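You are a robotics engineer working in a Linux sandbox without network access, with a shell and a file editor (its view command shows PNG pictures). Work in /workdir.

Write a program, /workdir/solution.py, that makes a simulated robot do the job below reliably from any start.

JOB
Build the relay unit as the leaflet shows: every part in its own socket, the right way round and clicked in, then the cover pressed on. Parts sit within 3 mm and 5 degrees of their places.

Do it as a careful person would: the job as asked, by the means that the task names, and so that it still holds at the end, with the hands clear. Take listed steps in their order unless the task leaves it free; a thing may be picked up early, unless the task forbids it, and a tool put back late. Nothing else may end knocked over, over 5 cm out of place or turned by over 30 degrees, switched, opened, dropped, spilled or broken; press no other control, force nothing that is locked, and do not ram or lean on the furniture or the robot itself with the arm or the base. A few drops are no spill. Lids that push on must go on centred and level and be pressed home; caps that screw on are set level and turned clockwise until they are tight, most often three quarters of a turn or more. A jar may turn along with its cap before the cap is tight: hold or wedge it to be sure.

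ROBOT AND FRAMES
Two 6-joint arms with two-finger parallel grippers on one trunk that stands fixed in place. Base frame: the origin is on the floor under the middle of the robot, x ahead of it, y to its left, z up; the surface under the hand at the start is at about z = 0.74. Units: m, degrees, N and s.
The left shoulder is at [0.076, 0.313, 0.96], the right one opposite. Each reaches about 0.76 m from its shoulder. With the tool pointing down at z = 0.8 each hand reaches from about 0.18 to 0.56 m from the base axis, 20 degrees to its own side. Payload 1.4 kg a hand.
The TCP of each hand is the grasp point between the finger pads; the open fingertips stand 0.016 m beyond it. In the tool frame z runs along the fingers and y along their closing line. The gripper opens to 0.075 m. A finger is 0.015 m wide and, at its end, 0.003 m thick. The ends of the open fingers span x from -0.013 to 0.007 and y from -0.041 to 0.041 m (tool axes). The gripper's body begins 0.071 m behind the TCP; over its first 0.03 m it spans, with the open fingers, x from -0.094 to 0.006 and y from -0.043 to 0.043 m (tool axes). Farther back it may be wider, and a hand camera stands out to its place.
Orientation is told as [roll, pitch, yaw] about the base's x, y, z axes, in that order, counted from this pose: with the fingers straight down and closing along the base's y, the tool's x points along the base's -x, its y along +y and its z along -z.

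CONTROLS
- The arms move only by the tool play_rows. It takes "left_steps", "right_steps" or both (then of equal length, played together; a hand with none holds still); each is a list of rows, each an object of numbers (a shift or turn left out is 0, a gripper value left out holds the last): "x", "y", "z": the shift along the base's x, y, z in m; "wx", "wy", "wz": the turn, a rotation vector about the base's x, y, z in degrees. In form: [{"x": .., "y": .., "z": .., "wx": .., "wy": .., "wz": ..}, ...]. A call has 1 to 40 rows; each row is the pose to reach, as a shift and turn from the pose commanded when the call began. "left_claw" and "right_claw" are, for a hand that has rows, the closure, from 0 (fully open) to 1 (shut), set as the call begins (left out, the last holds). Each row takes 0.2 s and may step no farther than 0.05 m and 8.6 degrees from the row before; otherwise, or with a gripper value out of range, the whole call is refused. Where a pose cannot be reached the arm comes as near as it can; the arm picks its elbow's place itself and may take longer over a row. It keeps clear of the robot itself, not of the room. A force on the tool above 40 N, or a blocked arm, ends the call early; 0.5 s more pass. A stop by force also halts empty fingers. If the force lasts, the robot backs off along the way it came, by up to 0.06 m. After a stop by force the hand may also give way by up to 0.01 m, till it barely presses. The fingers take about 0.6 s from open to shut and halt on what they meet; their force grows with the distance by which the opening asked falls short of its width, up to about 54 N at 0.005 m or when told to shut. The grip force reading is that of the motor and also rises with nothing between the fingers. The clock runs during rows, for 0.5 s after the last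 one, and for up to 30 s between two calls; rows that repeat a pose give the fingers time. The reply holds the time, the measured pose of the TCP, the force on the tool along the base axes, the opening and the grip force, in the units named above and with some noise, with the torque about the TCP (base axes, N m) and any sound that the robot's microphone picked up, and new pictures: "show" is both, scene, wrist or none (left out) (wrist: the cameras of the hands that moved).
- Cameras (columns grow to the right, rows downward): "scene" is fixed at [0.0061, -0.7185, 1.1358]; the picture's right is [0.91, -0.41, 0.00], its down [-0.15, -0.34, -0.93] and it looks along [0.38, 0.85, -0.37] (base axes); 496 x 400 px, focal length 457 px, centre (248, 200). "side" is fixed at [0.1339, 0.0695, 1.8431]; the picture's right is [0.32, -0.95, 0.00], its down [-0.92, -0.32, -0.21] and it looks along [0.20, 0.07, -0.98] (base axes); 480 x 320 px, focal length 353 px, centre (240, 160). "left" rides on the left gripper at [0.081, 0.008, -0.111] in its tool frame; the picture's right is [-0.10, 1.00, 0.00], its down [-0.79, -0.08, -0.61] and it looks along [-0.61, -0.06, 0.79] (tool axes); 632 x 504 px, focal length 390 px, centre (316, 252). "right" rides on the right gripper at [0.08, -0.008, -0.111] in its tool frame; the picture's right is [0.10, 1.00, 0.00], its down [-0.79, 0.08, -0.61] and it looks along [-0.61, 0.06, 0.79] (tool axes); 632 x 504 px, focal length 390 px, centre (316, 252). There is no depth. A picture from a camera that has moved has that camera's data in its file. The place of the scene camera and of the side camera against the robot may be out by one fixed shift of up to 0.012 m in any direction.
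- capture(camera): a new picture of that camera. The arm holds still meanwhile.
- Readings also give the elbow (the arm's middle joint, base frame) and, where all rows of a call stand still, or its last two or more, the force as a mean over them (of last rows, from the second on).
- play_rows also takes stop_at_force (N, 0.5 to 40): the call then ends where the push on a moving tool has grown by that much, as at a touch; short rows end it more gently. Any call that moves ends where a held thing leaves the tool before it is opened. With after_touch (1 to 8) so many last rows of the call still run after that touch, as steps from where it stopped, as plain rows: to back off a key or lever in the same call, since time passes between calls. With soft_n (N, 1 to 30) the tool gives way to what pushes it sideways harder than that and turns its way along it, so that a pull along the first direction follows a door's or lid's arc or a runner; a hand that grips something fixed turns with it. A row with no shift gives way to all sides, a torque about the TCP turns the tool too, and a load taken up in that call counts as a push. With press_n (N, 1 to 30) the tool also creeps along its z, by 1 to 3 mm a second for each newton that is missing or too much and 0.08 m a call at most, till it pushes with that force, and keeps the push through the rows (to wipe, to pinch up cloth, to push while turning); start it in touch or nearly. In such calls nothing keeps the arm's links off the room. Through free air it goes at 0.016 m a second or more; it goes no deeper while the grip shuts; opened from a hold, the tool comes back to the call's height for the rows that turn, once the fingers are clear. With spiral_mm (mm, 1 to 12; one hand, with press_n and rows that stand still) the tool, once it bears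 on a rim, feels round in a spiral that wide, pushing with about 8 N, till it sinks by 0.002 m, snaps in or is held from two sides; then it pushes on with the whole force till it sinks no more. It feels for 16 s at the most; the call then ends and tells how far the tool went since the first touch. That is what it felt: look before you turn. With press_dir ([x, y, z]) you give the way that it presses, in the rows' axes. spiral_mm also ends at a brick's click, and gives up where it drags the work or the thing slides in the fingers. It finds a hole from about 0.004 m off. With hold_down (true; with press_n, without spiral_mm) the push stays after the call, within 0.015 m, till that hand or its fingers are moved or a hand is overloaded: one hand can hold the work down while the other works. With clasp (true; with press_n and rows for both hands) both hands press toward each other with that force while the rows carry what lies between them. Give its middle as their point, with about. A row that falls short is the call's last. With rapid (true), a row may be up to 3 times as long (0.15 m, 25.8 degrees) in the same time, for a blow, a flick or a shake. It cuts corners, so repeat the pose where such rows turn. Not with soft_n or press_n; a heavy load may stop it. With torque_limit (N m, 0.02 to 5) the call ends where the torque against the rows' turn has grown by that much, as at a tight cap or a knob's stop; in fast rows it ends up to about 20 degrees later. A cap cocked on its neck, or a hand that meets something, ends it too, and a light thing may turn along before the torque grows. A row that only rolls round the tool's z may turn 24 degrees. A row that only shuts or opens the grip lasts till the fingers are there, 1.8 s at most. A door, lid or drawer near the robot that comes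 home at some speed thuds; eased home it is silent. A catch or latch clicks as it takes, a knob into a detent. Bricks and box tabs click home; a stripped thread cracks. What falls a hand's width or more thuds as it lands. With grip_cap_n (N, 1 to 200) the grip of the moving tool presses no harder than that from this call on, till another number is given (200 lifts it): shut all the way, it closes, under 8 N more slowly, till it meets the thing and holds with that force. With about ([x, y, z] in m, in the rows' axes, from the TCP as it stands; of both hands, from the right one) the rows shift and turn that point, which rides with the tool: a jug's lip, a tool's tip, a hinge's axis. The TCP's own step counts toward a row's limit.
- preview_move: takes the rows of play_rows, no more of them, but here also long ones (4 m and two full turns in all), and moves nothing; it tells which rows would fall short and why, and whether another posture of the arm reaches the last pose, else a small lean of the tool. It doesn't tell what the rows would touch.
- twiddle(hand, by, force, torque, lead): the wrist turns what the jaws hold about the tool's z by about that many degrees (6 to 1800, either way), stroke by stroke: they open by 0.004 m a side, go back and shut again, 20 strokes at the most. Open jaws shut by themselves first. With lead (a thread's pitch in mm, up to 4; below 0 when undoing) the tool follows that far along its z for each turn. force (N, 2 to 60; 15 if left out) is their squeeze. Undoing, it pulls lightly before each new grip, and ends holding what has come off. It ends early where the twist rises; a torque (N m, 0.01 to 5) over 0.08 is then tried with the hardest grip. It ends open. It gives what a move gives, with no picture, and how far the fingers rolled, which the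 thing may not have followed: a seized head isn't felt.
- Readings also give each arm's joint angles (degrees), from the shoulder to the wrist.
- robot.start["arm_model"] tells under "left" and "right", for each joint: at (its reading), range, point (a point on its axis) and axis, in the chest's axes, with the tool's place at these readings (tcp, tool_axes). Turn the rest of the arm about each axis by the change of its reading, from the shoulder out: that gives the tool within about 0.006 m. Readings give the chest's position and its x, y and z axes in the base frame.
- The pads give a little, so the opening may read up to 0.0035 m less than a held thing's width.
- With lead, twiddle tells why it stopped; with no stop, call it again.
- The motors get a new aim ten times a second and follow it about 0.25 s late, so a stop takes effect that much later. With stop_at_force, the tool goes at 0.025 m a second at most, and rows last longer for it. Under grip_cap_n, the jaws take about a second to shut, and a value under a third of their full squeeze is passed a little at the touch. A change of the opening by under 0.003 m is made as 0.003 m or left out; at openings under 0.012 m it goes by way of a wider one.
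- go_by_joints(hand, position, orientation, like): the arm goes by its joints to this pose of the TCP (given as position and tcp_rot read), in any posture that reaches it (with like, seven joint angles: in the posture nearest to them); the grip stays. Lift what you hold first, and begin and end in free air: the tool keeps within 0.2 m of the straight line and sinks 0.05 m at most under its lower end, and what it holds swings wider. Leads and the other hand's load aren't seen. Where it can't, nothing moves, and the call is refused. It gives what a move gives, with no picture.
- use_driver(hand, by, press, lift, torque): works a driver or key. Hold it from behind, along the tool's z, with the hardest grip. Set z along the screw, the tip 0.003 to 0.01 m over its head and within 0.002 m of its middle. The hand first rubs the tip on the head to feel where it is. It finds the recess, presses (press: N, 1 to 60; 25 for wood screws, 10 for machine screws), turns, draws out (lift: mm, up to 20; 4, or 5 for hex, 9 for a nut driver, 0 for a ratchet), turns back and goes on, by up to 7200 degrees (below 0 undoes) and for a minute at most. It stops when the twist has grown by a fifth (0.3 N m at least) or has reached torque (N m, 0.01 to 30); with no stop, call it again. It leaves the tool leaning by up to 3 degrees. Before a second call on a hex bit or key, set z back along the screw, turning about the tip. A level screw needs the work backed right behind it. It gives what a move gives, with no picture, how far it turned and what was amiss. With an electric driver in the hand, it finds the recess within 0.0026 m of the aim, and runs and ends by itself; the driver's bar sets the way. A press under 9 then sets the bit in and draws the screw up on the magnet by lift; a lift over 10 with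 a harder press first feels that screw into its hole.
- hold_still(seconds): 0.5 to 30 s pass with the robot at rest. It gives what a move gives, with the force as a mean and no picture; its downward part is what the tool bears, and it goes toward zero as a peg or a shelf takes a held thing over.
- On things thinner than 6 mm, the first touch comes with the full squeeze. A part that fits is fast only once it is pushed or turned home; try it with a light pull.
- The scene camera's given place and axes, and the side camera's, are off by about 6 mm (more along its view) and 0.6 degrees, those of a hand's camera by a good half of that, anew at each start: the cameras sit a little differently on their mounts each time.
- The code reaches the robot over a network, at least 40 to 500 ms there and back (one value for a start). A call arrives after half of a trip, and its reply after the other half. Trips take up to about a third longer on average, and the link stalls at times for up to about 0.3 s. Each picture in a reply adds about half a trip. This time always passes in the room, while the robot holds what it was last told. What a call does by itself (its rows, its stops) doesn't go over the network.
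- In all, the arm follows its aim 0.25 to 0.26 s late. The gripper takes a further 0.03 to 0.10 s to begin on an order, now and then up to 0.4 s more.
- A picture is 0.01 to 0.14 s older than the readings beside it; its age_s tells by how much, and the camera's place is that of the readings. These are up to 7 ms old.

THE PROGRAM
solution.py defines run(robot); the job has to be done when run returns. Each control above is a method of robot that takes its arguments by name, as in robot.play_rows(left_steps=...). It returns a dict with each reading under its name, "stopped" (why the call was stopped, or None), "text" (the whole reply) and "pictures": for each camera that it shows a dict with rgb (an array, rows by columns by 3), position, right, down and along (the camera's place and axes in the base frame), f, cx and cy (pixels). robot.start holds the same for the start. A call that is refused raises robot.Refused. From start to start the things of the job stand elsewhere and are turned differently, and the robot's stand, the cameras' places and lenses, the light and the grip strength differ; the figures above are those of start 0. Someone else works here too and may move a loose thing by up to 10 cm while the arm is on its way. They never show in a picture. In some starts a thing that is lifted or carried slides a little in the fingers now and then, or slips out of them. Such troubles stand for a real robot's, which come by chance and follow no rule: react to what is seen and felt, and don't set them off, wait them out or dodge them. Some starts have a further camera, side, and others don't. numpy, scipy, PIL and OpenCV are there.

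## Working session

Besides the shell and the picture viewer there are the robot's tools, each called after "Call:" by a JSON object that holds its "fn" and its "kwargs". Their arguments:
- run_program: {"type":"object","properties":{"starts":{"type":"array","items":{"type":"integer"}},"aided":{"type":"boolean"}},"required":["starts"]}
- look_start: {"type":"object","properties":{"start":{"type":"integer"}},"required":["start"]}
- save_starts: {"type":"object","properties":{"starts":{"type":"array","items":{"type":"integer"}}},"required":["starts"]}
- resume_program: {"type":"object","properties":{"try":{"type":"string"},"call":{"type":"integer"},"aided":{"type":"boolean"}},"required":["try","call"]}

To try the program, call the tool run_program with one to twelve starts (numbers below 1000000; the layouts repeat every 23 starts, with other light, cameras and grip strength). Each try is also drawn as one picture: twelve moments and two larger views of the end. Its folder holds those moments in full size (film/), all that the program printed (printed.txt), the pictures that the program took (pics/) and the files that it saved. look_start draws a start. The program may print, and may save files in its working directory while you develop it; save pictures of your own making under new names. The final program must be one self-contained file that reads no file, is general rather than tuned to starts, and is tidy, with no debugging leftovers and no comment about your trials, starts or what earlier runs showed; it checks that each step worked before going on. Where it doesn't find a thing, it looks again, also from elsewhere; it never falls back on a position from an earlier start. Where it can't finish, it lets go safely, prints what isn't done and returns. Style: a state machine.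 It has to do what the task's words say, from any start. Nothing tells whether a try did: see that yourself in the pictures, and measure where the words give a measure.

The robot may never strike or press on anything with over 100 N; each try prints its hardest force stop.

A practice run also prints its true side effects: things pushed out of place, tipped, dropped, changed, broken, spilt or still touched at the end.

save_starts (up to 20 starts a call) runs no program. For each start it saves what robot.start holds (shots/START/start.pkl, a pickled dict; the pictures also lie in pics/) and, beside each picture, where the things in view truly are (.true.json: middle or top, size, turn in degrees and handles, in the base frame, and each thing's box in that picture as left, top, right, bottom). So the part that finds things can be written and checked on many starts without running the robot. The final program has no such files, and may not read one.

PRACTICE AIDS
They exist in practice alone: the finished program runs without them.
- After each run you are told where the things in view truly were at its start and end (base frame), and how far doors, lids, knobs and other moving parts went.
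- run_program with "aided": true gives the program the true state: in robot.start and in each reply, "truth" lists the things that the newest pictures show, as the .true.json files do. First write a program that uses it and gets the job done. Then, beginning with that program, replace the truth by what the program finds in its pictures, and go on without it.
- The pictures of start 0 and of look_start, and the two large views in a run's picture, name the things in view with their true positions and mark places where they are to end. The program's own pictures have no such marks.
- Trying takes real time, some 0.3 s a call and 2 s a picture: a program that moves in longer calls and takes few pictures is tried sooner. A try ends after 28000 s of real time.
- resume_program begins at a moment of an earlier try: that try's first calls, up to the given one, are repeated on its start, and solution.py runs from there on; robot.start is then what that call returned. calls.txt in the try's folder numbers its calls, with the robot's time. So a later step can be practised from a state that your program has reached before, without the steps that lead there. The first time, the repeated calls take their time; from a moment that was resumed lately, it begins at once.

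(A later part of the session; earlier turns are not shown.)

Call:
{"fn": "run_program", "kwargs": {"starts": [312,313,314,315,316,317,318,319,320,321,322,323]}}

```text
start 312: the program ran to its end; ended at 1876 s after 1007 calls; force stops 0; side effects: none; picture: runs/066_start312/film.png
truly, at the start (base frame, m): relay board middle [0.341, 0.226, 0.769], turned 171.0 degrees; orange relay middle [0.483, 0.417, 0.746], turned 148.0 degrees; red fuse middle [0.326, 0.009, 0.742], turned -116.0 degrees; terminal block middle [0.315, 0.063, 0.747], turned -114.0 degrees; blue relay middle [0.645, 0.264, 0.746], turned -96.0 degrees; yellow fuse middle [0.647, 0.017, 0.742], turned -96.0 degrees; terminal block middle [0.644, -0.21, 0.747], turned -39.0 degrees; blue relay middle [0.548, 0.223, 0.754], turned -46.0 degrees; blue fuse middle [0.537, -0.153, 0.742], turned 18.0 degrees; terminal block middle [0.628, -0.412, 0.747], turned 63.0 degrees; orange relay middle [0.551, 0.305, 0.754], turned -78.0 degrees; green fuse middle [0.314, -0.092, 0.742], turned -7.0 degrees; terminal block middle [0.546, -0.234, 0.756], turned -79.0 degrees; radio module middle [0.619, 0.364, 0.754], turned 37.0 degrees; heat sink middle [0.522, 0.153, 0.754], turned 122.0 degrees; clear cover middle [0.331, -0.263, 0.763], turned -92.0 degrees
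truly, at the end (base frame, m): relay board middle [0.483, 0.001, 0.775], turned -90.0 degrees; orange relay middle [0.483, -0.071, 0.78], turned -90.0 degrees; red fuse middle [0.522, 0.073, 0.775], turned 90.0 degrees; terminal block middle [0.441, 0.073, 0.775], turned -90.0 degrees; blue relay middle [0.483, -0.04, 0.78], turned -90.0 degrees; yellow fuse middle [0.522, 0.042, 0.775], turned 89.0 degrees; terminal block middle [0.441, -0.071, 0.775], turned -90.0 degrees; blue relay middle [0.483, 0.042, 0.78], turned -90.0 degrees; blue fuse middle [0.522, -0.04, 0.775], turned -90.0 degrees; terminal block middle [0.441, -0.04, 0.775], turned -90.0 degrees; orange relay middle [0.483, 0.073, 0.78], turned -90.0 degrees; green fuse middle [0.522, -0.071, 0.775], turned 90.0 degrees; terminal block middle [0.441, 0.042, 0.775], turned -91.0 degrees; radio module middle [0.522, 0.001, 0.773], turned -90.0 degrees; heat sink middle [0.442, 0.001, 0.775], turned 90.0 degrees; clear cover middle [0.483, 0.0, 0.787], turned -90.0 degrees
hand_over: the hands did not meet
The relay unit is built.

start 313: the program ran to its end; ended at 1041 s after 368 calls; force stops 0; side effects: none; picture: runs/066_start313/film.png
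truly, at the start (base frame, m): relay board middle [0.31, 0.359, 0.769], turned -98.0 degrees; orange relay middle [0.563, 0.464, 0.754], turned 89.0 degrees; red fuse middle [0.466, -0.263, 0.742], turned -158.0 degrees; terminal block middle [0.71, -0.225, 0.747], turned 45.0 degrees; blue relay middle [0.468, 0.333, 0.753], turned 179.0 degrees; yellow fuse middle [0.301, 0.077, 0.742], turned 109.0 degrees; terminal block middle [0.359, -0.032, 0.747], turned -127.0 degrees; blue relay middle [0.462, 0.29, 0.752], turned 179.0 degrees; blue fuse middle [0.676, -0.331, 0.742], turned -16.0 degrees; terminal block middle [0.642, -0.06, 0.747], turned -36.0 degrees; orange relay middle [0.478, 0.409, 0.754], turned -171.0 degrees; green fuse middle [0.377, 0.09, 0.742], turned -130.0 degrees; terminal block middle [0.636, -0.02, 0.747], turned 159.0 degrees; radio module middle [0.608, 0.213, 0.748], turned -65.0 degrees; heat sink middle [0.32, 0.144, 0.75], turned -96.0 degrees; clear cover middle [0.367, -0.142, 0.763], turned -178.0 degrees
truly, at the end (base frame, m): relay board middle [0.483, 0.051, 0.775], turned -90.0 degrees; orange relay middle [0.563, 0.464, 0.754], turned 89.0 degrees; red fuse middle [0.466, -0.263, 0.742], turned -158.0 degrees; terminal block middle [0.71, -0.225, 0.747], turned 45.0 degrees; blue relay middle [0.468, 0.333, 0.753], turned 179.0 degrees; yellow fuse middle [0.301, 0.077, 0.742], turned 109.0 degrees; terminal block middle [0.359, -0.032, 0.747], turned -127.0 degrees; blue relay middle [0.462, 0.29, 0.752], turned 179.0 degrees; blue fuse middle [0.676, -0.331, 0.742], turned -16.0 degrees; terminal block middle [0.642, -0.06, 0.747], turned -36.0 degrees; orange relay middle [0.478, 0.409, 0.754], turned -171.0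 degrees; green fuse middle [0.377, 0.09, 0.742], turned -130.0 degrees; terminal block middle [0.636, -0.02, 0.747], turned 159.0 degrees; radio module middle [0.608, 0.213, 0.748], turned -65.0 degrees; heat sink middle [0.312, 0.196, 0.75], turned -96.0 degrees; clear cover middle [0.367, -0.142, 0.763], turned -178.0 degrees
search: no orange relay is in sight
search: no orange relay is in sight
search: no orange relay is in sight
search: no orange relay is in sight
Not done: orange relay, blue relay, blue relay, orange relay, red fuse, yellow fuse, blue fuse, green fuse, terminal block, terminal block, terminal block, terminal block, heat sink, radio module, cover

start 314: the program ran to its end; ended at 2572 s after 1179 calls; force stops 0; side effects: none; picture: runs/066_start314/film.png
truly, at the start (base frame, m): relay board middle [0.379, 0.421, 0.769], turned 90.0 degrees; orange relay middle [0.719, 0.481, 0.746], turned -104.0 degrees; red fuse middle [0.666, -0.123, 0.75], turned 176.0 degrees; terminal block middle [0.622, -0.192, 0.755], turned -7.0 degrees; blue relay middle [0.605, 0.385, 0.754], turned 3.0 degrees; yellow fuse middle [0.399, 0.215, 0.742], turned 15.0 degrees; terminal block middle [0.341, -0.108, 0.747], turned -104.0 degrees; blue relay middle [0.655, 0.239, 0.746], turned -125.0 degrees; blue fuse middle [0.429, -0.068, 0.742], turned 141.0 degrees; terminal block middle [0.572, -0.255, 0.747], turned 87.0 degrees; orange relay middle [0.53, 0.439, 0.754], turned -180.0 degrees; green fuse middle [0.372, -0.003, 0.742], turned 102.0 degrees; terminal block middle [0.453, 0.001, 0.747], turned 107.0 degrees; radio module middle [0.674, 0.404, 0.752], turned -130.0 degrees; heat sink middle [0.554, 0.573, 0.75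], turned -125.0 degrees; clear cover middle [0.467, -0.195, 0.763], turned -90.0 degrees
truly, at the end (base frame, m): relay board middle [0.533, 0.151, 0.775], turned -90.0 degrees; orange relay middle [0.533, 0.079, 0.78], turned -89.0 degrees; red fuse middle [0.571, 0.223, 0.775], turned -90.0 degrees; terminal block middle [0.491, 0.078, 0.775], turned -90.0 degrees; blue relay middle [0.532, 0.192, 0.78], turned -90.0 degrees; yellow fuse middle [0.571, 0.192, 0.775], turned -91.0 degrees; terminal block middle [0.49, 0.222, 0.775], turned -90.0 degrees; blue relay middle [0.533, 0.11, 0.78], turned -90.0 degrees; blue fuse middle [0.572, 0.11, 0.775], turned 90.0 degrees; terminal block middle [0.491, 0.109, 0.775], turned -91.0 degrees; orange relay middle [0.532, 0.223, 0.78], turned -90.0 degrees; green fuse middle [0.572, 0.079, 0.775], turned -91.0 degrees; terminal block middle [0.49, 0.191, 0.775], turned -90.0 degrees; radio module middle [0.572, 0.151, 0.773], turned -90.0 degrees; heat sink middle [0.492, 0.15, 0.775], turned 90.0 degrees; clear cover middle [0.533, 0.15, 0.787], turned -90.0 degrees
inspect: the cover is not where it was
The relay unit is built.

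start 315: the program ran to its end; ended at 1860 s after 1069 calls; force stops 0; side effects: none; picture: runs/066_start315/film.png
truly, at the start (base frame, m): relay board middle [0.339, 0.363, 0.769], turned 2.0 degrees; orange relay middle [0.561, 0.374, 0.754], turned 90.0 degrees; red fuse middle [0.756, -0.333, 0.742], turned 178.0 degrees; terminal block middle [0.449, -0.415, 0.747], turned -71.0 degrees; blue relay middle [0.553, 0.25, 0.754], turned 131.0 degrees; yellow fuse middle [0.452, -0.344, 0.748], turned -95.0 degrees; terminal block middle [0.513, -0.381, 0.748], turned 157.0 degrees; blue relay middle [0.481, 0.217, 0.754], turned -172.0 degrees; blue fuse middle [0.474, -0.237, 0.75], turned 16.0 degrees; terminal block middle [0.371, -0.053, 0.747], turned 110.0 degrees; orange relay middle [0.504, 0.288, 0.763], turned -83.0 degrees; green fuse middle [0.365, 0.047, 0.742], turned 118.0 degrees; terminal block middle [0.618, -0.421, 0.747], turned 55.0 degrees; radio module middle [0.65, 0.033, 0.748], turned 114.0 degrees; heat sink middle [0.654, 0.189, 0.75], turned -98.0 degrees; clear cover middle [0.344, -0.22, 0.763], turned 84.0 degrees
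truly, at the end (base frame, m): relay board middle [0.482, 0.0, 0.775], turned -90.0 degrees; orange relay middle [0.482, -0.072, 0.78], turned -90.0 degrees; red fuse middle [0.521, 0.072, 0.775], turned 90.0 degrees; terminal block middle [0.44, 0.072, 0.775], turned -90.0 degrees; blue relay middle [0.482, -0.041, 0.78], turned -90.0 degrees; yellow fuse middle [0.521, 0.041, 0.775], turned 90.0 degrees; terminal block middle [0.44, -0.041, 0.775], turned -91.0 degrees; blue relay middle [0.482, 0.041, 0.78], turned -89.0 degrees; blue fuse middle [0.521, -0.041, 0.775], turned 90.0 degrees; terminal block middle [0.44, 0.041, 0.775], turned -90.0 degrees; orange relay middle [0.482, 0.072, 0.78], turned -90.0 degrees; green fuse middle [0.521, -0.072, 0.775], turned 90.0 degrees; terminal block middle [0.44, -0.072, 0.775], turned -90.0 degrees; radio module middle [0.521, 0.0, 0.773], turned -90.0 degrees; heat sink middle [0.441, 0.0, 0.775], turned -91.0 degrees; clear cover middle [0.483, 0.0, 0.787], turned 90.0 degrees
release: the board does not lie in the nest
The relay unit is built.

start 316: the program ran to its end; ended at 2367 s after 1118 calls; force stops 0; side effects: none; picture: runs/066_start316/film.png
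truly, at the start (base frame, m): relay board middle [0.358, 0.269, 0.769], turned 50.0 degrees; orange relay middle [0.548, 0.473, 0.746], turned -150.0 degrees; red fuse middle [0.367, 0.0, 0.742], turned -146.0 degrees; terminal block middle [0.641, -0.042, 0.747], turned -28.0 degrees; blue relay middle [0.55, 0.274, 0.754], turned 163.0 degrees; yellow fuse middle [0.334, -0.09, 0.742], turned -96.0 degrees; terminal block middle [0.615, 0.034, 0.747], turned 12.0 degrees; blue relay middle [0.655, 0.233, 0.746], turned -91.0 degrees; blue fuse middle [0.605, -0.173, 0.75], turned -142.0 degrees; terminal block middle [0.639, -0.099, 0.747], turned -175.0 degrees; orange relay middle [0.52, 0.339, 0.763], turned -90.0 degrees; green fuse middle [0.355, -0.047, 0.742], turned -178.0 degrees; terminal block middle [0.427, -0.095, 0.747], turned -134.0 degrees; radio module middle [0.588, 0.215, 0.756], turned -150.0 degrees; heat sink middle [0.339, 0.069, 0.75], turned 19.0 degrees; clear cover middle [0.375, -0.23, 0.763], turned 88.0 degrees
truly, at the end (base frame, m): relay board middle [0.482, 0.049, 0.775], turned -90.0 degrees; orange relay middle [0.482, -0.023, 0.78], turned -90.0 degrees; red fuse middle [0.521, 0.121, 0.775], turned -90.0 degrees; terminal block middle [0.44, 0.008, 0.775], turned -90.0 degrees; blue relay middle [0.482, 0.09, 0.78], turned -90.0 degrees; yellow fuse middle [0.521, 0.09, 0.775], turned -90.0 degrees; terminal block middle [0.44, -0.023, 0.775], turned -90.0 degrees; blue relay middle [0.482, 0.008, 0.78], turned -90.0 degrees; blue fuse middle [0.521, 0.008, 0.775], turned 90.0 degrees; terminal block middle [0.44, 0.09, 0.775], turned -91.0 degrees; orange relay middle [0.482, 0.121, 0.78], turned -90.0 degrees;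 green fuse middle [0.521, -0.023, 0.775], turned 90.0 degrees; terminal block middle [0.44, 0.121, 0.775], turned -90.0 degrees; radio module middle [0.521, 0.049, 0.773], turned -90.0 degrees; heat sink middle [0.441, 0.049, 0.775], turned 89.0 degrees; clear cover middle [0.482, 0.05, 0.787], turned 90.0 degrees
hand_over: the hands did not meet
hand_over: the terminal block does not look to the other hand as it should
hand_over: the hands did not meet
The relay unit is built.

start 317: the program ran to its end; ended at 1782 s after 877 calls; force stops 0; side effects: none; picture: runs/066_start317/film.png
truly, at the start (base frame, m): relay board middle [0.341, 0.274, 0.769], turned 91.0 degrees; orange relay middle [0.608, 0.343, 0.751], turned 72.0 degrees; red fuse middle [0.383, -0.243, 0.742], turned -25.0 degrees; terminal block middle [0.452, -0.49, 0.747], turned 84.0 degrees; blue relay middle [0.524, 0.202, 0.754], turned 14.0 degrees; yellow fuse middle [0.533, -0.413, 0.75], turned -30.0 degrees; terminal block middle [0.451, -0.278, 0.755], turned 77.0 degrees; blue relay middle [0.542, 0.141, 0.754], turned -37.0 degrees; blue fuse middle [0.638, -0.342, 0.742], turned -21.0 degrees; terminal block middle [0.316, -0.022, 0.747], turned 113.0 degrees; orange relay middle [0.571, 0.244, 0.754], turned 55.0 degrees; green fuse middle [0.514, -0.505, 0.742], turned 61.0 degrees; terminal block middle [0.593, -0.293, 0.747], turned -162.0 degrees; radio module middle [0.367, 0.102, 0.748], turned -1.0 degrees; heat sink middle [0.314, -0.072, 0.75], turned -52.0 degrees; clear cover middle [0.32, -0.413, 0.763], turned 73.0 degrees
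truly, at the end (base frame, m): relay board middle [0.433, -0.049, 0.775], turned -90.0 degrees; orange relay middle [0.433, -0.121, 0.78], turned -90.0 degrees; red fuse middle [0.472, 0.023, 0.775], turned 89.0 degrees; terminal block middle [0.391, -0.121, 0.775], turned -90.0 degrees; blue relay middle [0.433, -0.008, 0.78], turned -90.0 degrees; yellow fuse middle [0.472, -0.008, 0.775], turned -90.0 degrees; terminal block middle [0.391, -0.008, 0.775], turned -90.0 degrees; blue relay middle [0.433, -0.09, 0.78], turned -90.0 degrees; blue fuse middle [0.472, -0.09, 0.775], turned 90.0 degrees; terminal block middle [0.391, 0.023, 0.775], turned -90.0 degrees; orange relay middle [0.433, 0.023, 0.78], turned -90.0 degrees; green fuse middle [0.472, -0.121, 0.775], turned 91.0 degrees; terminal block middle [0.391, -0.09, 0.775], turned -90.0 degrees; radio module middle [0.472, -0.049, 0.773], turned -90.0 degrees; heat sink middle [0.392, -0.049, 0.775], turned -89.0 degrees; clear cover middle [0.433, -0.05, 0.787], turned 90.0 degrees
The relay unit is built.

start 318: the program ran to its end; ended at 2345 s after 1200 calls; force stops 0; side effects: none; picture: runs/066_start318/film.png
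truly, at the start (base frame, m): relay board middle [0.339, 0.299, 0.766], turned 179.0 degrees; orange relay middle [0.546, 0.456, 0.746], turned 23.0 degrees; red fuse middle [0.523, -0.245, 0.75], turned 52.0 degrees; terminal block middle [0.555, -0.361, 0.747], turned 106.0 degrees; blue relay middle [0.651, 0.276, 0.746], turned -56.0 degrees; yellow fuse middle [0.297, -0.01, 0.742], turned 74.0 degrees; terminal block middle [0.705, -0.319, 0.747], turned -122.0 degrees; blue relay middle [0.561, 0.221, 0.754], turned 79.0 degrees; blue fuse middle [0.669, 0.013, 0.742], turned 123.0 degrees; terminal block middle [0.695, -0.155, 0.747], turned 145.0 degrees; orange relay middle [0.73, 0.366, 0.746], turned 51.0 degrees; green fuse middle [0.444, -0.352, 0.742], turned 63.0 degrees; terminal block middle [0.523, -0.148, 0.755], turned -129.0 degrees; radio module middle [0.672, 0.38, 0.748], turned -106.0 degrees; heat sink middle [0.611, -0.031, 0.75], turned -75.0 degrees; clear cover middle [0.344, -0.255, 0.763], turned -95.0 degrees
truly, at the end (base frame, m): relay board middle [0.482, 0.05, 0.775], turned -90.0 degrees; orange relay middle [0.482, 0.122, 0.78], turned -91.0 degrees; red fuse middle [0.521, 0.122, 0.775], turned 90.0 degrees; terminal block middle [0.44, 0.091, 0.775], turned -90.0 degrees; blue relay middle [0.482, 0.009, 0.78], turned -91.0 degrees; yellow fuse middle [0.521, 0.091, 0.775], turned 90.0 degrees; terminal block middle [0.44, -0.022, 0.775], turned -90.0 degrees; blue relay middle [0.482, 0.091, 0.78], turned -90.0 degrees; blue fuse middle [0.521, 0.009, 0.775], turned -91.0 degrees; terminal block middle [0.44, 0.009, 0.775], turned -90.0 degrees; orange relay middle [0.482, -0.022, 0.78], turned -90.0 degrees;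 green fuse middle [0.521, -0.022, 0.775], turned -90.0 degrees; terminal block middle [0.44, 0.122, 0.775], turned -90.0 degrees; radio module middle [0.521, 0.05, 0.773], turned -90.0 degrees; heat sink middle [0.441, 0.05, 0.775], turned -90.0 degrees; clear cover middle [0.483, 0.05, 0.787], turned -90.0 degrees
pick: the fingers did not close on the orange relay as they should
hand_over: the hands did not meet
pick: the fingers did not close on the terminal block as they should
pick: the fingers did not close on the terminal block as they should
inspect: the cover is not where it was
The relay unit is built.

start 319: the program ran to its end; ended at 2159 s after 1098 calls; force stops 0; side effects: none; picture: runs/066_start319/film.png
truly, at the start (base frame, m): relay board middle [0.253, 0.359, 0.769], turned -99.0 degrees; orange relay middle [0.52, 0.49, 0.754], turned 81.0 degrees; red fuse middle [0.587, 0.103, 0.742], turned 36.0 degrees; terminal block middle [0.59, 0.175, 0.747], turned -87.0 degrees; blue relay middle [0.512, 0.4, 0.754], turned 25.0 degrees; yellow fuse middle [0.686, -0.215, 0.742], turned -5.0 degrees; terminal block middle [0.599, 0.059, 0.747], turned 23.0 degrees; blue relay middle [0.564, 0.317, 0.754], turned -69.0 degrees; blue fuse middle [0.558, -0.14, 0.75], turned -95.0 degrees; terminal block middle [0.236, -0.167, 0.747], turned 102.0 degrees; orange relay middle [0.423, 0.461, 0.752], turned -172.0 degrees; green fuse middle [0.545, 0.105, 0.742], turned 50.0 degrees; terminal block middle [0.417, -0.236, 0.748], turned 119.0 degrees; radio module middle [0.563, 0.411, 0.756], turned -89.0 degrees; heat sink middle [0.581, 0.254, 0.75], turned 136.0 degrees; clear cover middle [0.329, -0.124, 0.763],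 turned -92.0 degrees
truly, at the end (base frame, m): relay board middle [0.433, 0.15, 0.775], turned -90.0 degrees; orange relay middle [0.433, 0.078, 0.781], turned -90.0 degrees; terminal block middle [0.391, 0.191, 0.775], turned -91.0 degrees; blue relay middle [0.433, 0.191, 0.78], turned -90.0 degrees; yellow fuse middle [0.472, 0.191, 0.775], turned 90.0 degrees; terminal block middle [0.391, 0.109, 0.775], turned -90.0 degrees; blue relay middle [0.433, 0.109, 0.78], turned -90.0 degrees; blue fuse middle [0.472, 0.109, 0.775], turned 89.0 degrees; terminal block middle [0.391, 0.078, 0.775], turned -91.0 degrees; orange relay middle [0.433, 0.222, 0.78], turned -91.0 degrees; terminal block middle [0.391, 0.222, 0.775], turned -91.0 degrees; radio module middle [0.472, 0.15, 0.773], turned -90.0 degrees; heat sink middle [0.392, 0.15, 0.775], turned 90.0 degrees; clear cover middle [0.433, 0.15, 0.787], turned -90.0 degrees; board rest middle [0.294, 0.392, 0.748], turned -91.0 degrees; relay holder middle [0.504, 0.407, 0.746], turned -83.0 degrees
The relay unit is built.

start 320: the program ran to its end; ended at 1692 s after 859 calls; force stops 0; side effects: none; picture: runs/066_start320/film.png
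truly, at the start (base frame, m): relay board middle [0.279, 0.212, 0.769], turned -83.0 degrees; orange relay middle [0.549, 0.31, 0.754], turned -21.0 degrees; red fuse middle [0.298, -0.053, 0.742], turned -149.0 degrees; terminal block middle [0.595, -0.056, 0.747], turned -53.0 degrees; blue relay middle [0.47, 0.191, 0.763], turned -90.0 degrees; yellow fuse middle [0.311, -0.132, 0.742], turned 133.0 degrees; terminal block middle [0.563, -0.106, 0.747], turned 106.0 degrees; blue relay middle [0.442, 0.113, 0.754], turned -110.0 degrees; blue fuse middle [0.434, -0.497, 0.742], turned -104.0 degrees; terminal block middle [0.303, -0.196, 0.747], turned 37.0 degrees; orange relay middle [0.662, 0.156, 0.746], turned 64.0 degrees; green fuse middle [0.421, -0.343, 0.75], turned -10.0 degrees; terminal block middle [0.575, -0.318, 0.748], turned -95.0 degrees; radio module middle [0.437, 0.399, 0.748], turned -66.0 degrees; heat sink middle [0.541, 0.38, 0.75], turned 10.0 degrees; clear cover middle [0.308, -0.336, 0.763], turned -89.0 degrees
truly, at the end (base frame, m): relay board middle [0.433, -0.05, 0.775], turned -90.0 degrees; orange relay middle [0.433, 0.022, 0.78], turned -90.0 degrees; red fuse middle [0.472, 0.022, 0.775], turned 90.0 degrees; terminal block middle [0.391, -0.091, 0.775], turned -90.0 degrees; blue relay middle [0.433, -0.009, 0.78], turned -90.0 degrees; yellow fuse middle [0.472, -0.009, 0.775], turned 90.0 degrees; terminal block middle [0.391, -0.122, 0.775], turned -90.0 degrees; blue relay middle [0.433, -0.091, 0.78], turned -90.0 degrees; blue fuse middle [0.472, -0.091, 0.775], turned 90.0 degrees; orange relay middle [0.433, -0.122, 0.781], turned -90.0 degrees; green fuse middle [0.472, -0.122, 0.775], turned -90.0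 degrees; terminal block middle [0.391, -0.009, 0.775], turned -90.0 degrees; radio module middle [0.472, -0.05, 0.773], turned -89.0 degrees; heat sink middle [0.392, -0.05, 0.775], turned -89.0 degrees; clear cover middle [0.433, -0.05, 0.787], turned -90.0 degrees; fuse holder middle [0.486, -0.322, 0.747], turned -97.0 degrees
The relay unit is built.

start 321: the program ran to its end; ended at 2274 s after 1202 calls; force stops 3, the hardest at 46 N; side effects: none; picture: runs/066_start321/film.png
truly, at the start (base frame, m): relay board middle [0.354, 0.259, 0.769], turned -118.0 degrees; orange relay middle [0.717, 0.335, 0.746], turned 94.0 degrees; red fuse middle [0.684, -0.326, 0.742], turned -106.0 degrees; terminal block middle [0.542, -0.34, 0.755], turned -121.0 degrees; blue relay middle [0.577, 0.261, 0.754], turned 10.0 degrees; yellow fuse middle [0.609, 0.094, 0.742], turned -44.0 degrees; terminal block middle [0.453, -0.428, 0.747], turned 63.0 degrees; blue relay middle [0.622, 0.199, 0.752], turned 2.0 degrees; blue fuse middle [0.64, -0.106, 0.742], turned 5.0 degrees; terminal block middle [0.345, 0.001, 0.747], turned -138.0 degrees; orange relay middle [0.715, 0.272, 0.746], turned 94.0 degrees; green fuse middle [0.303, -0.119, 0.742], turned 53.0 degrees; terminal block middle [0.489, -0.299, 0.755], turned 56.0 degrees; radio module middle [0.63, 0.39, 0.748], turned 108.0 degrees; heat sink middle [0.62, 0.017, 0.75], turned 6.0 degrees; clear cover middle [0.355, -0.316, 0.763], turned -91.0 degrees
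truly, at the end (base frame, m): relay board middle [0.483, 0.001, 0.775], turned -90.0 degrees; orange relay middle [0.482, 0.076, 0.782], turned -90.0 degrees; red fuse middle [0.522, 0.073, 0.775], turned 90.0 degrees; terminal block middle [0.441, -0.04, 0.775], turned -90.0 degrees; blue relay middle [0.483, 0.042, 0.78], turned -90.0 degrees; yellow fuse middle [0.522, 0.042, 0.775], turned 90.0 degrees; terminal block middle [0.441, 0.042, 0.775], turned -90.0 degrees; blue relay middle [0.483, -0.04, 0.78], turned -90.0 degrees; blue fuse middle [0.522, -0.04, 0.775], turned 90.0 degrees; terminal block middle [0.441, 0.073, 0.775], turned -91.0 degrees; orange relay middle [0.483, -0.071, 0.78], turned -89.0 degrees; green fuse middle [0.522, -0.071, 0.775], turned 90.0 degrees; terminal block middle [0.441, -0.071, 0.775], turned -90.0 degrees; radio module middle [0.522, 0.001, 0.773], turned -90.0 degrees; heat sink middle [0.442, 0.001, 0.775], turned 90.0 degrees; clear cover middle [0.483, 0.0, 0.787], turned 90.0 degrees
hand_over: the fingers did not close on the terminal block as they should
insert: the cover in the hand could not be made out
hold: the cover in the hand could not be made out
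hold: the cover in the hand could not be made out
pick: the fingers did not close on the cover as they should
pick: the fingers did not close on the cover as they should
pick: the fingers did not close on the cover as they should
pick: the fingers did not close on the cover as they should
inspect: the cover is not where it was
insert: the unit is not where it was
The relay unit is built.

start 322: the program ran to its end; ended at 1956 s after 1007 calls; force stops 0; side effects: none; picture: runs/066_start322/film.png
truly, at the start (base frame, m): relay board middle [0.284, 0.487, 0.769], turned -57.0 degrees; orange relay middle [0.719, 0.421, 0.746], turned 136.0 degrees; red fuse middle [0.258, -0.068, 0.742], turned -7.0 degrees; terminal block middle [0.257, 0.076, 0.747], turned 67.0 degrees; blue relay middle [0.503, 0.389, 0.754], turned -98.0 degrees; yellow fuse middle [0.579, 0.057, 0.742], turned -33.0 degrees; terminal block middle [0.313, 0.081, 0.747], turned -20.0 degrees; blue relay middle [0.485, 0.277, 0.754], turned 90.0 degrees; blue fuse middle [0.499, -0.274, 0.742], turned 88.0 degrees; terminal block middle [0.649, -0.132, 0.747], turned -105.0 degrees; orange relay middle [0.578, 0.421, 0.751], turned -9.0 degrees; green fuse middle [0.598, -0.219, 0.742], turned -145.0 degrees; terminal block middle [0.445, -0.116, 0.755], turned -105.0 degrees; radio module middle [0.581, 0.207, 0.748], turned 94.0 degrees; heat sink middle [0.566, 0.563, 0.75], turned 51.0 degrees; clear cover middle [0.326, -0.225, 0.763], turned 92.0 degrees
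truly, at the end (base frame, m): relay board middle [0.432, 0.151, 0.775], turned -90.0 degrees; orange relay middle [0.432, 0.079, 0.78], turned -90.0 degrees; red fuse middle [0.472, 0.223, 0.775], turned -90.0 degrees; terminal block middle [0.39, 0.11, 0.775], turned -90.0 degrees; blue relay middle [0.433, 0.192, 0.78], turned -90.0 degrees; yellow fuse middle [0.472, 0.192, 0.775], turned 89.0 degrees; terminal block middle [0.391, 0.192, 0.775], turned -90.0 degrees; blue relay middle [0.432, 0.11, 0.78], turned -89.0 degrees; blue fuse middle [0.471, 0.11, 0.775], turned 90.0 degrees; terminal block middle [0.39, 0.079, 0.775], turned -90.0 degrees; orange relay middle [0.433, 0.223, 0.78], turned -90.0 degrees; terminal block middle [0.391, 0.223, 0.775], turned -91.0 degrees; radio module middle [0.471, 0.151, 0.773], turned -90.0 degrees; heat sink middle [0.391, 0.151, 0.775], turned -90.0 degrees; clear cover middle [0.433, 0.15, 0.787], turned 90.0 degrees; board rest middle [0.325, 0.445, 0.748], turned -85.0 degrees
hand_over: the hands did not meet
The relay unit is built.

start 323: the program ran to its end; ended at 1422 s after 843 calls; force stops 0; side effects: none; picture: runs/066_start323/film.png
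truly, at the start (base frame, m): relay board middle [0.343, 0.224, 0.769], turned -97.0 degrees; orange relay middle [0.404, 0.448, 0.746], turned 36.0 degrees; red fuse middle [0.582, -0.049, 0.742], turned -61.0 degrees; terminal block middle [0.577, -0.273, 0.748], turned -138.0 degrees; blue relay middle [0.498, 0.286, 0.763], turned -94.0 degrees; yellow fuse middle [0.489, -0.355, 0.75], turned -113.0 degrees; terminal block middle [0.433, -0.249, 0.755], turned -74.0 degrees; blue relay middle [0.536, 0.236, 0.754], turned 93.0 degrees; blue fuse middle [0.476, -0.154, 0.747], turned 52.0 degrees; terminal block middle [0.329, -0.071, 0.748], turned 83.0 degrees; orange relay middle [0.501, 0.334, 0.763], turned -94.0 degrees; green fuse middle [0.572, 0.055, 0.742], turned -80.0 degrees; terminal block middle [0.573, -0.317, 0.747], turned -44.0 degrees; radio module middle [0.57, 0.32, 0.756], turned 79.0 degrees; heat sink middle [0.57, 0.156, 0.75], turned 109.0 degrees; clear cover middle [0.304, -0.269, 0.763], turned -115.0 degrees
truly, at the end (base frame, m): relay board middle [0.432, 0.0, 0.775], turned -90.0 degrees; orange relay middle [0.432, -0.072, 0.78], turned -90.0 degrees; red fuse middle [0.471, 0.072, 0.775], turned 90.0 degrees; terminal block middle [0.39, -0.072, 0.775], turned -91.0 degrees; blue relay middle [0.432, 0.041, 0.78], turned -89.0 degrees; yellow fuse middle [0.471, 0.041, 0.775], turned 90.0 degrees; terminal block middle [0.39, 0.072, 0.775], turned -90.0 degrees; blue relay middle [0.432, -0.041, 0.78], turned -89.0 degrees; blue fuse middle [0.471, -0.041, 0.775], turned 90.0 degrees; terminal block middle [0.39, 0.041, 0.775], turned -90.0 degrees; orange relay middle [0.432, 0.072, 0.78], turned -90.0 degrees;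 green fuse middle [0.471, -0.072, 0.775], turned 90.0 degrees; terminal block middle [0.39, -0.041, 0.775], turned -91.0 degrees; radio module middle [0.471, 0.0, 0.773], turned -90.0 degrees; heat sink middle [0.391, 0.0, 0.775], turned 90.0 degrees; clear cover middle [0.433, 0.0, 0.787], turned -90.0 degrees
pick: the right arm was stopped: stopped in row 6 (right hand): the held thing left the tool; the commanded pose is now the measured one
The relay unit is built.
```

View /workdir/runs/066_start313/film.png

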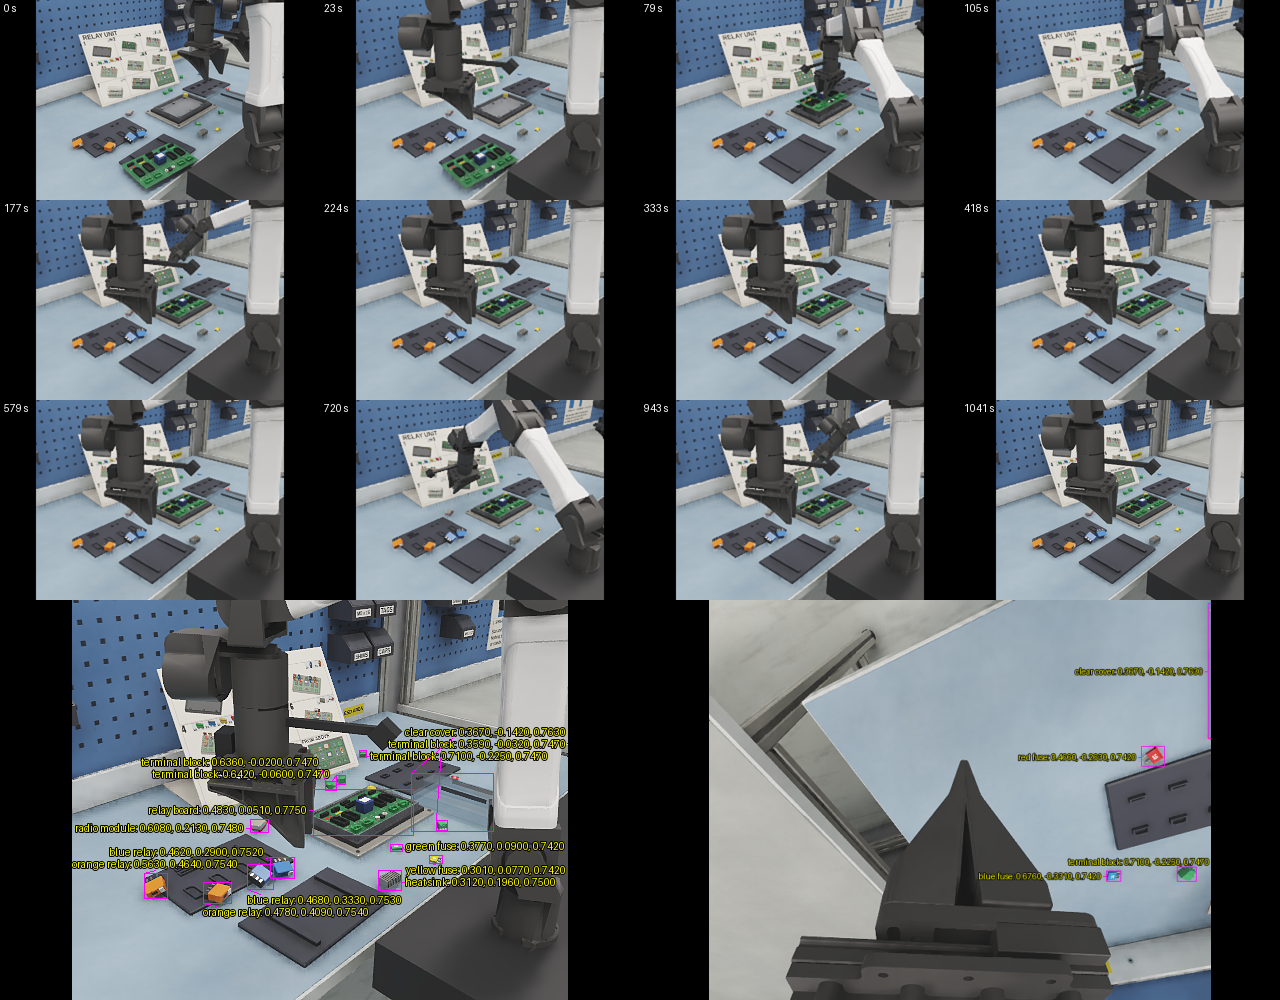

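```bash
cd /workdir; cat src/h_scene.py; ls runs/066_start313 runs/066_start313/pics | head -40
```

```text
from g_parts import *

# ----------------------------------------------------------------------------- what is where


BENCH = [box(3000, 3000, TABLE - 200, TABLE)]
TRUNK = [box(360, 890, 835, 920, 4), box(90, 90, 895, 1000, 60, 300), box(90, 90, 895, 1000, 60, -300)]
FURNITURE = BENCH + TRUNK


def turned(kind, pose, rot):
    """A thing's pose after a turn about its middle."""
    middle = carry(pose, kind.shape.middle)
    return frame(rot, middle - rot @ middle) @ pose


def levelled(kind, pose, stands):
    """The nearest pose in which a thing lies flat, in one of some ways."""
    up = max((pose[:3, :3] @ RESTING[stand][2, :3] for stand in stands), key=lambda up: up[2])
    return turned(kind, pose, turn(unit(np.cross(up, UP)) * math.acos(min(1, up[2]))))


class Thing:
    def __init__(self, kind, pose):
        self.kind, self.pose = kind, pose
        self.in_hand = False

    @property
    def middle(self):
        return carry(self.pose, self.kind.shape.middle)

    def solids(self):
        return [solid.at(self.pose) for solid in self.kind.solids]


class Part(Thing):
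    """A small part, with all the guesses that may still explain it."""

    def __init__(self, guesses):
        super().__init__(None, None)
        self.settle(guesses)

    def settle(self, guesses):
        self.guesses = []
        for guess in sorted(guesses, key=lambda guess: -guess.score):
            if all(not guess.same(other) for other in self.guesses):
                self.guesses.append(guess)
        best = self.guesses[0]
        self.guesses = [guess for guess in self.guesses[:6] if guess.score > best.score - 900]
        self.kind, self.pose = best.kind, best.pose
        self.lead = min([best.score - guess.score for guess in self.guesses[1:]], default=900)
        self.mistakable = any(guess.kind is not best.kind and guess.score > best.score - 200 for guess in self.guesses)
        self.plausible = best.quality > 0.6 and best.latest > (230 if best.kind is SINK else 0)


def balance(view):
    """Set a view's colour gain from the mat in it; tell whether it showed enough of the mat."""
    colours = view.smooth[::4, ::4][view.free()[::4, ::4] > 0]
    red, green, blue = colours.T
    colours = colours[(blue > 1.08 * red) & (blue < 1.7 * red) & (green > 100)]
    if len(colours) > 1500:
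        gain = np.median(colours, 0) / MAT
        view.gain = gain / math.sqrt(gain.mean())
    return len(colours) > 1500


def sight_room(point, view, solids):
    """How far solids stay from the line between a camera and a point."""
    ray = view.pose[:3, 3] - point
    return clearance((point + unit(ray) * np.arange(6, np.linalg.norm(ray), 3)[:, None])[None], 0.0, solids, 5.0)[0]


class Scene:
    """The fixtures on the bench and the loose things, as far as they are known."""

    TRAYS = ((LEFT_TRAY, 70, 283), (RIGHT_TRAY, 65, -278))

    def __init__(self):
        self.calibration = Calibration()
        self.fixtures, self.things, self.last_seen, self.hints, self.mat = {}, [], {}, [], None
        self.kinds = SMALL_KINDS

    def everything(self, but=()):
        return [thing for thing in [*self.fixtures.values(), *self.things] if thing not in but]

    def shapes(self, but=()):
        return [(thing.kind.shape, thing.pose) for thing in self.everything(but)]

    def shapes_near(self, thing):
        """Those that may hide some of a thing."""
        return [(other.kind.shape, other.pose) for other in self.everything([thing]) if other.kind is not LEAFLET
                and np.linalg.norm(other.middle - thing.middle) < max(thing.kind.radius, other.kind.radius * thing.in_hand) + 30]

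    def solids(self, but=()):
        return [solid for thing in self.everything(but) for solid in thing.solids()]

    def forget(self, thing):
        self.last_seen[thing.kind.colour or thing.kind] = thing.middle
        self.things = [other for other in self.things if other is not thing]

    def expect(self, kinds):
        """Note which kinds are still loose; a part that was taken for any other gets its next best guess."""
        self.kinds = [kind for kind in SMALL_KINDS if kind in kinds]
        for part in [thing for thing in self.things if thing.kind.small and thing.kind not in kinds]:
            guesses = [guess for guess in part.guesses if guess.kind in kinds]
            if guesses:
                part.settle(guesses)
            else:
                self.forget(part)

    def floors(self, points):
        """Height of what a part would lie on at each point."""
        heights = np.arange(TABLE + 60, TABLE - 0.1, -0.5)
        lines = (points[:, None] * (1, 1, 0) + heights[:, None] * UP).reshape(-1, 1, 3)
        solids = BENCH + self.solids([thing for thing in self.things if thing.kind.small])
        return heights[(clearance(lines, 0.0, solids, 1.0).reshape(len(points), -1) < 0.01).argmax(1)]

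    def floor(self, point):
        return self.floors(point[None])[0]

    def place_views(self, views):
        for view in views:
            view.tool = self.calibration.true_pose(view.hand, view.joints)
            view.pose = view.tool @ inverse(view.mount)

    def recalibrate(self, views):
        self.calibration.solve()
        self.place_views(views)
        for name, pose in self.calibration.marks.items():
            self.fixtures[name].pose = pose

    def sight(self, view, name, mm, tries):
        """Find a fixture in a view, if enough of it is there, and note it for the calibration."""
        fixture = self.fixtures[name]
        shape, pose = fixture.kind.shape, fixture.pose
        if self.calibration.has_seen(name, view) or share_seen(view, shape, pose) < 0.55:
            return
        fit = fit_widely(shape, pose, view, mm, mm / 4, 0.8, tries)
        if fit.quality > (0.77 if fixture.kind is NEST else 0.7) and fit.count > 100:
            self.calibration.sight(name, view, fit)

    def add_fixture(self, kind, pose):
        self.calibration.add_mark(kind.name, pose)
        self.fixtures[kind.name] = Thing(kind, self.calibration.marks[kind.name])

    def find_nest(self, views, hand):
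        """Find the nest in one hand's views and get a first calibration of that arm from it."""
        own, known = [view for view in views if view.hand == hand], self.fixtures.get("nest")
        near, radius = (known.pose[:3, 3], 70) if known else ((480, 40, TABLE), 200)
        hints = [(*search_mosaic(mosaic([view]), NEST.shape, near, radius, range(-106, -73, 4)), view) for view in own]
        for pose, _, view in sorted(hints, key=lambda hint: -hint[1])[:8]:
            fit = fit_widely(NEST.shape, pose, view, 8, 2, 0.8, 8)
            if fit.quality > 0.77 and share_seen(view, NEST.shape, fit.pose) > 0.5:
                if not known:
                    self.add_fixture(NEST, fit.pose)
                self.calibration.sight("nest", view, fit)
                self.recalibrate(views)
                for other in own:
                    self.sight(other, "nest", 4, 3)
                    self.recalibrate(views)
                return True
        return False

    def find_fixtures(self, views):
        """Find the trays, the board's rest, the leaflet and the mat's outline; tell whether the leaflet was seen."""
        nest, plan = self.fixtures["nest"].pose, mosaic(views)
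        for kind, x, y in self.TRAYS:
            pose, score = search_mosaic(plan, kind.shape, (nest[0, 3] + x, nest[1, 3] + y, TABLE), 80, range(-120, -59, 3))
            if score > 0.45:
                self.add_fixture(kind, pose)
        for view in views:
            for name in self.calibration.marks:
                self.sight(view, name, 3, 2)
            self.recalibrate(views)
        pose, score = search_mosaic(mosaic(views), REST.shape, (nest[0, 3] - 129, nest[1, 3] + 277, TABLE), 80, range(-120, -59, 3))
        if score > 0.35:
            self.fixtures["rest"] = Thing(REST, pose)
        plan = mosaic(views, TABLE)
        leaflet = find_leaflet(plan, nest)
        if leaflet is None:
            return False
        self.fixtures["leaflet"] = Thing(LEAFLET, leaflet)
        grey, u, v = grey_and_tint(plan.smooth)
        level, a, b = grey_and_tint(MAT)
        matte = (np.hypot(u / grey - a / level, v / grey - b / level) < 0.07) & (grey > 0.7 * level) & plan.covered
        self.mat = cv2.convexHull(plan.ground(largest_patch(matte, 5), TABLE)[:, :2].astype(np.float32))
        return True

    def trays_near(self, point):
        return [tray for tray in self.fixtures.values()
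                if tray.kind not in (NEST, LEAFLET) and tray.solids()[0].distance(point[None])[0] < 50]

    @staticmethod
    def follow_tray(tray, view):
        """Find a tray anew, since it is loose and may have been shifted; tell whether the view leaves no doubt."""
        shape, old, level = tray.kind.shape, tray.pose, stiffness((15, 15, 0.5), (0.1, 0.1, 3))
        if share_seen(view, shape, old) < 0.2:
            return True
        starts = (old @ shift(x, y) for x, y in itertools.product((0, -9, 9), repeat=2))
        fit = best_fit((fit_pose(shape, start, [view], (24, 12, 6, 3, 2), old, level, blind=2) for start in starts), 0.75)
        say("tray", tray.kind.name, fit.quality, fit.count, fit.pose[:3, 3] - old[:3, 3], apart(old, fit.pose)[1])  # dev
        found = fit.count > 100 and fit.quality > (0.62 if apart(old, fit.pose)[0] < 6 else 0.735)
        if found:
            tray.pose = shift(*fit.pose[:2, 3], TABLE) @ spin(2, heading(fit.pose))
        return found

    def find_tray(self, tray, view):
        """Search a view from far off for a tray that is not where it was taken to be."""
        headings = heading(tray.pose) + np.arange(-30, 31, 3)
        pose, score = search_mosaic(mosaic([view]), tray.kind.shape, tray.pose[:3, 3], 70, headings)
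        say("tray search", score, pose[:3, 3] - tray.pose[:3, 3], heading(pose))  # dev
        if score > 0.6:
            tray.pose = pose
            self.follow_tray(tray, view)

    def replace(self, kind, pose):
        """Note where the only thing of a kind now is (None: unknown)."""
        self.things = [thing for thing in self.things if thing.kind is not kind]
        if pose is not None:
            self.things.append(Thing(kind, pose))
            return self.things[-1]

    def find_board(self, views):
        plan = mosaic(views, TABLE + 16)
        patch = largest_patch(cv2.blur(greenness(plan.smooth), (11, 11)) > 6, 15)
        if len(patch) > 500:
            near = plan.ground(patch.mean(0), TABLE + 16)
            pose, _ = search_mosaic(plan, BOARD.shape, near, 50, range(0, 360, 5), greenness)
            for view in sorted(views, key=lambda view: -share_seen(view, BOARD.shape, pose))[:4]:
                for way in (pose, pose @ spin(2, 180)):
                    fit = fit_widely(BOARD.shape, way, view, 6, 4, 0.8, 5)
                    if fit.quality > 0.75:
                        return self.replace(BOARD, fit.pose)
        return self.replace(BOARD, None)

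    def find_cover(self, views):
        """Look for two thin dark lines side by side."""
        others = self.shapes([thing for thing in self.things if thing.kind is COVER])
        best = Fit(None, None, 0.72, [])
        for pose in strip_pairs(views, others, self.mat):
            for view in sorted(views, key=lambda view: -strips_shown(view, pose))[:2]:
                fit = fit_pose(COVER.shape, pose, [view], (10, 5, 3, 2), pose, stiffness((8, 4, 1.5), (0.5, 0.5, 4)), blind=2)
                if fit.quality > best.quality and fit.count > 40:
                    best = fit
            if best.quality > 0.8:
                break
        return self.replace(COVER, best.pose)

    def on_mat(self, point):
        """How far inside the mat's outline a point lies."""
        return cv2.pointPolygonTest(self.mat, (float(point[0]), float(point[1])), True)

    def blobs(self, view, but=()):
        """Patches of a part's colour that no known thing explains, as (area, colour, point on the bench)."""
        small = view.shrunk(2)
        paints = expected_paints(small, self.shapes(but), (0, 0, *small.size))
        rgb, names = small.smooth / small.gain, list(PAINT)
        hidden = widen((paints == -2) | (paints == names.index("paper")), 3)
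        masks = {}
        for colour in ("orange", "blue", "red", "yellow", "green"):
            similar = np.nonzero(likeness(list(PAINT.values()), colour) > 0.02)[0]
            masks[colour] = (likeness(rgb, colour) > 0.55) & ~widen(np.isin(paints, similar), 3) & ~hidden
        grey = cv2.cvtColor(view.smooth, cv2.COLOR_RGB2GRAY)
        ripple = cv2.resize(np.abs(grey - cv2.GaussianBlur(grey, (0, 0), 1.5)), paints.shape[::-1], interpolation=cv2.INTER_AREA)
        hidden |= widen(np.isin(paints, [names.index("frame"), names.index("finger")]), 2)
        plain = ~widen(np.any(list(masks.values()), 0) | hidden, 2) & ~widen(cv2.Laplacian(paints.astype(np.float32), -1) != 0, 1)
        masks["fin"] = cv2.blur(((ripple > 3) & plain & (likeness(rgb, "metal") > 0.3)).astype(np.float32), (7, 7)) > 0.5
        found = []
        for colour, mask in masks.items():
            _, _, stats, centres = cv2.connectedComponentsWithStats(cv2.morphologyEx(mask.astype(np.uint8), cv2.MORPH_CLOSE, None))
            for (*_, pixels), centre in zip(stats[1:], centres[1:]):
                point = small.ground(centre, TABLE + 10)
                distance = np.linalg.norm(point - view.pose[:3, 3])
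                area = pixels * (carry(inverse(view.pose), point)[2] / small.focal) ** 2
                if 35 < area < 2500 and pixels > 8 and distance < 650 and self.on_mat(point) > (5 if colour == "fin" else -15):
                    found.append((area, colour, point))
        return found

    def evidence(self, view, middle, radius, but):
        return Evidence(view, middle, radius, self.shapes(but))

    def identify(self, view, colour, point, closely, but=()):
        """The guesses that may explain a patch of colour."""
        kinds = [kind for kind in self.kinds if kind.colour == colour or (kind.colour, colour) == ("orange", "yellow")]
        if not kinds:
            return []
        pixel = view.project(point)
        floor = self.floor(view.ground(pixel, self.floor(point) + 8))
        evidence = self.evidence(view, view.ground(pixel, floor + 8), max(kind.radius for kind in kinds), but)
        if not evidence.valid or evidence.shown < 0.9:
            return []
        if sight_room(point, view, self.fixtures["leaflet"].solids()) < -12:
            return []
        glaring = [solid for thing in self.things if thing.kind is COVER for solid in thing.solids()]
        if colour == "fin" and (evidence.odd > 0.35 or sight_room(point, view, glaring) < 0):
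            return []
        guesses = []
        for kind in kinds:
            for pose in lying_poses(kind, evidence, floor, closely):
                guess = Guess(kind, pose, about_middle(kind, pose, (8, 8, 3), (8, 8, 15)))
                guesses.append(guess.follow(view, evidence, 0.1, False))
        return guesses

    def find_parts(self, view, centre, radius, closely):
        """Add the parts that a view shows round a point and that aren't known yet; other patches are kept as hints."""
        tried, patches = [], self.blobs(view)
        while True:
            blobs = [(area, colour, point) for area, colour, point in patches
                     if np.linalg.norm((point - centre)[:2]) < radius
                     and all(colour != old or np.linalg.norm(point - place) > 10 for old, place in tried)]
            if not blobs:
                break
            _, colour, point = max(blobs, key=lambda blob: blob[0] * (0.05 if blob[1] == "fin" else 1))
            tried.append((colour, point))
            guesses = self.identify(view, colour, point, closely)
            if guesses:
                part = Part(guesses)
                if part.plausible and all(np.linalg.norm(part.middle - other.middle) > 9 for other in self.things):
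                    self.rest(part, view)
                    self.things.append(part)
                    patches = self.blobs(view)
        self.hints += [(colour, point) for area, colour, point in patches if colour != "fin" or area > 600]
        known = [(thing.kind.colour, thing.middle) for thing in self.things if thing.kind.small]
        self.hints = [(colour, point) for colour, point in self.hints
                      if all(colour != other or np.linalg.norm(point - place) > 25 for other, place in known)]

    def hint(self, colour):
        """Take out the latest hint at a part of some colour, along with those near it; None if there is none."""
        latest = next((point for other, point in reversed(self.hints) if other == colour), None)
        self.hints = [(other, point) for other, point in self.hints if other != colour or np.linalg.norm(point - latest) > 30]
        return latest

    def review(self, part, view):
        """Weigh a part's guesses by one more view, along with new ones if they fit it badly."""
        evidence = self.evidence(view, part.middle, part.kind.radius, [part])
        if evidence.valid:
            earlier, middle = part.guesses[0].score, part.middle
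            part.settle([guess.follow(view, evidence, 1.5, True) for guess in part.guesses])
            if part.guesses[0].quality < 0.8:
                fresh = self.identify(view, part.kind.colour, middle, True, [part])
                for guess in fresh:
                    guess.score += earlier - 60
                part.settle(part.guesses + fresh)
            self.rest(part, view)

    def confirm(self, part, view):
        """Take a forgotten part back if a view bears out its old guesses well; return it in a list, if so."""
        if all(np.linalg.norm(part.middle - other.middle) > 12 for other in self.things):
            self.review(part, view)
            if part.plausible and part.guesses[0].quality > 0.7 and part.guesses[0].latest > 200:
                self.things.append(part)
                return [part]
        return []

    def refresh(self, view):
        """Forget the loose parts that a view ought to show and doesn't, or that were doubtful, and add those that are new."""
        for thing in [thing for thing in self.things if thing.kind.small and not thing.in_hand]:
            if np.linalg.norm(thing.middle - view.pose[:3, 3]) < 330 and sight_room(thing.middle, view, self.solids([thing])) > 1.5:
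                evidence = self.evidence(view, thing.middle, thing.kind.radius, [thing])
                if evidence.valid and evidence.shown > 0.9:
                    score, pose = evidence.slide(thing.kind.shape, thing.pose)
                    if score < -150 or apart(pose, thing.pose)[0] > 6 or thing.guesses[0].score < 200:
                        trace("gone", view, thing.kind.shape, thing.pose, score)  # dev
                        self.forget(thing)
        self.find_parts(view, view.pose[:3, 3], 300, False)

    def rest(self, thing, view):
        """Lay a thing flat, if it nearly lies so, and move a part along a view's ray toward what it must lie on."""
        flat = levelled(thing.kind, thing.pose, thing.kind.stands)
        if apart(flat, thing.pose)[1] < (6 if thing.kind.small else 1.5):
            thing.pose = flat
        if thing.kind.small and thing.pose[2, 2] < 0.95:
            points, ray = carry(thing.pose, thing.kind.skin), thing.middle - view.pose[:3, 3]
            lowest = points[:, 2].min()
            rise = min(self.floors(points[points[:, 2] < lowest + 2]) - lowest, key=lambda rise: abs(rise - 1))
            height_doubt = ray[2] * np.linalg.norm(ray) / (500 * thing.kind.radius)
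            if -2.5 < rise < 8:
                thing.pose = shift(*ray * rise / ray[2] * height_doubt ** 2 / (height_doubt ** 2 + 1.4)) @ thing.pose
runs/066_start313:
calls.txt
film
film.png
pics
printed.txt
solution.py

runs/066_start313/pics:
000_left.json
000_left.png
000_right.json
000_right.png
000_scene.json
000_scene.png
000_side.json
000_side.png
005_right.json
005_right.png
007_right.json
007_right.png
010_right.json
010_right.png
012_right.json
012_right.png
015_right.json
015_right.png
017_right.json
017_right.png
019_right.json
019_right.png
024_left.json
024_left.png
026_left.json
026_left.png
029_left.json
029_left.png
031_left.json
031_left.png
034_left.json
```

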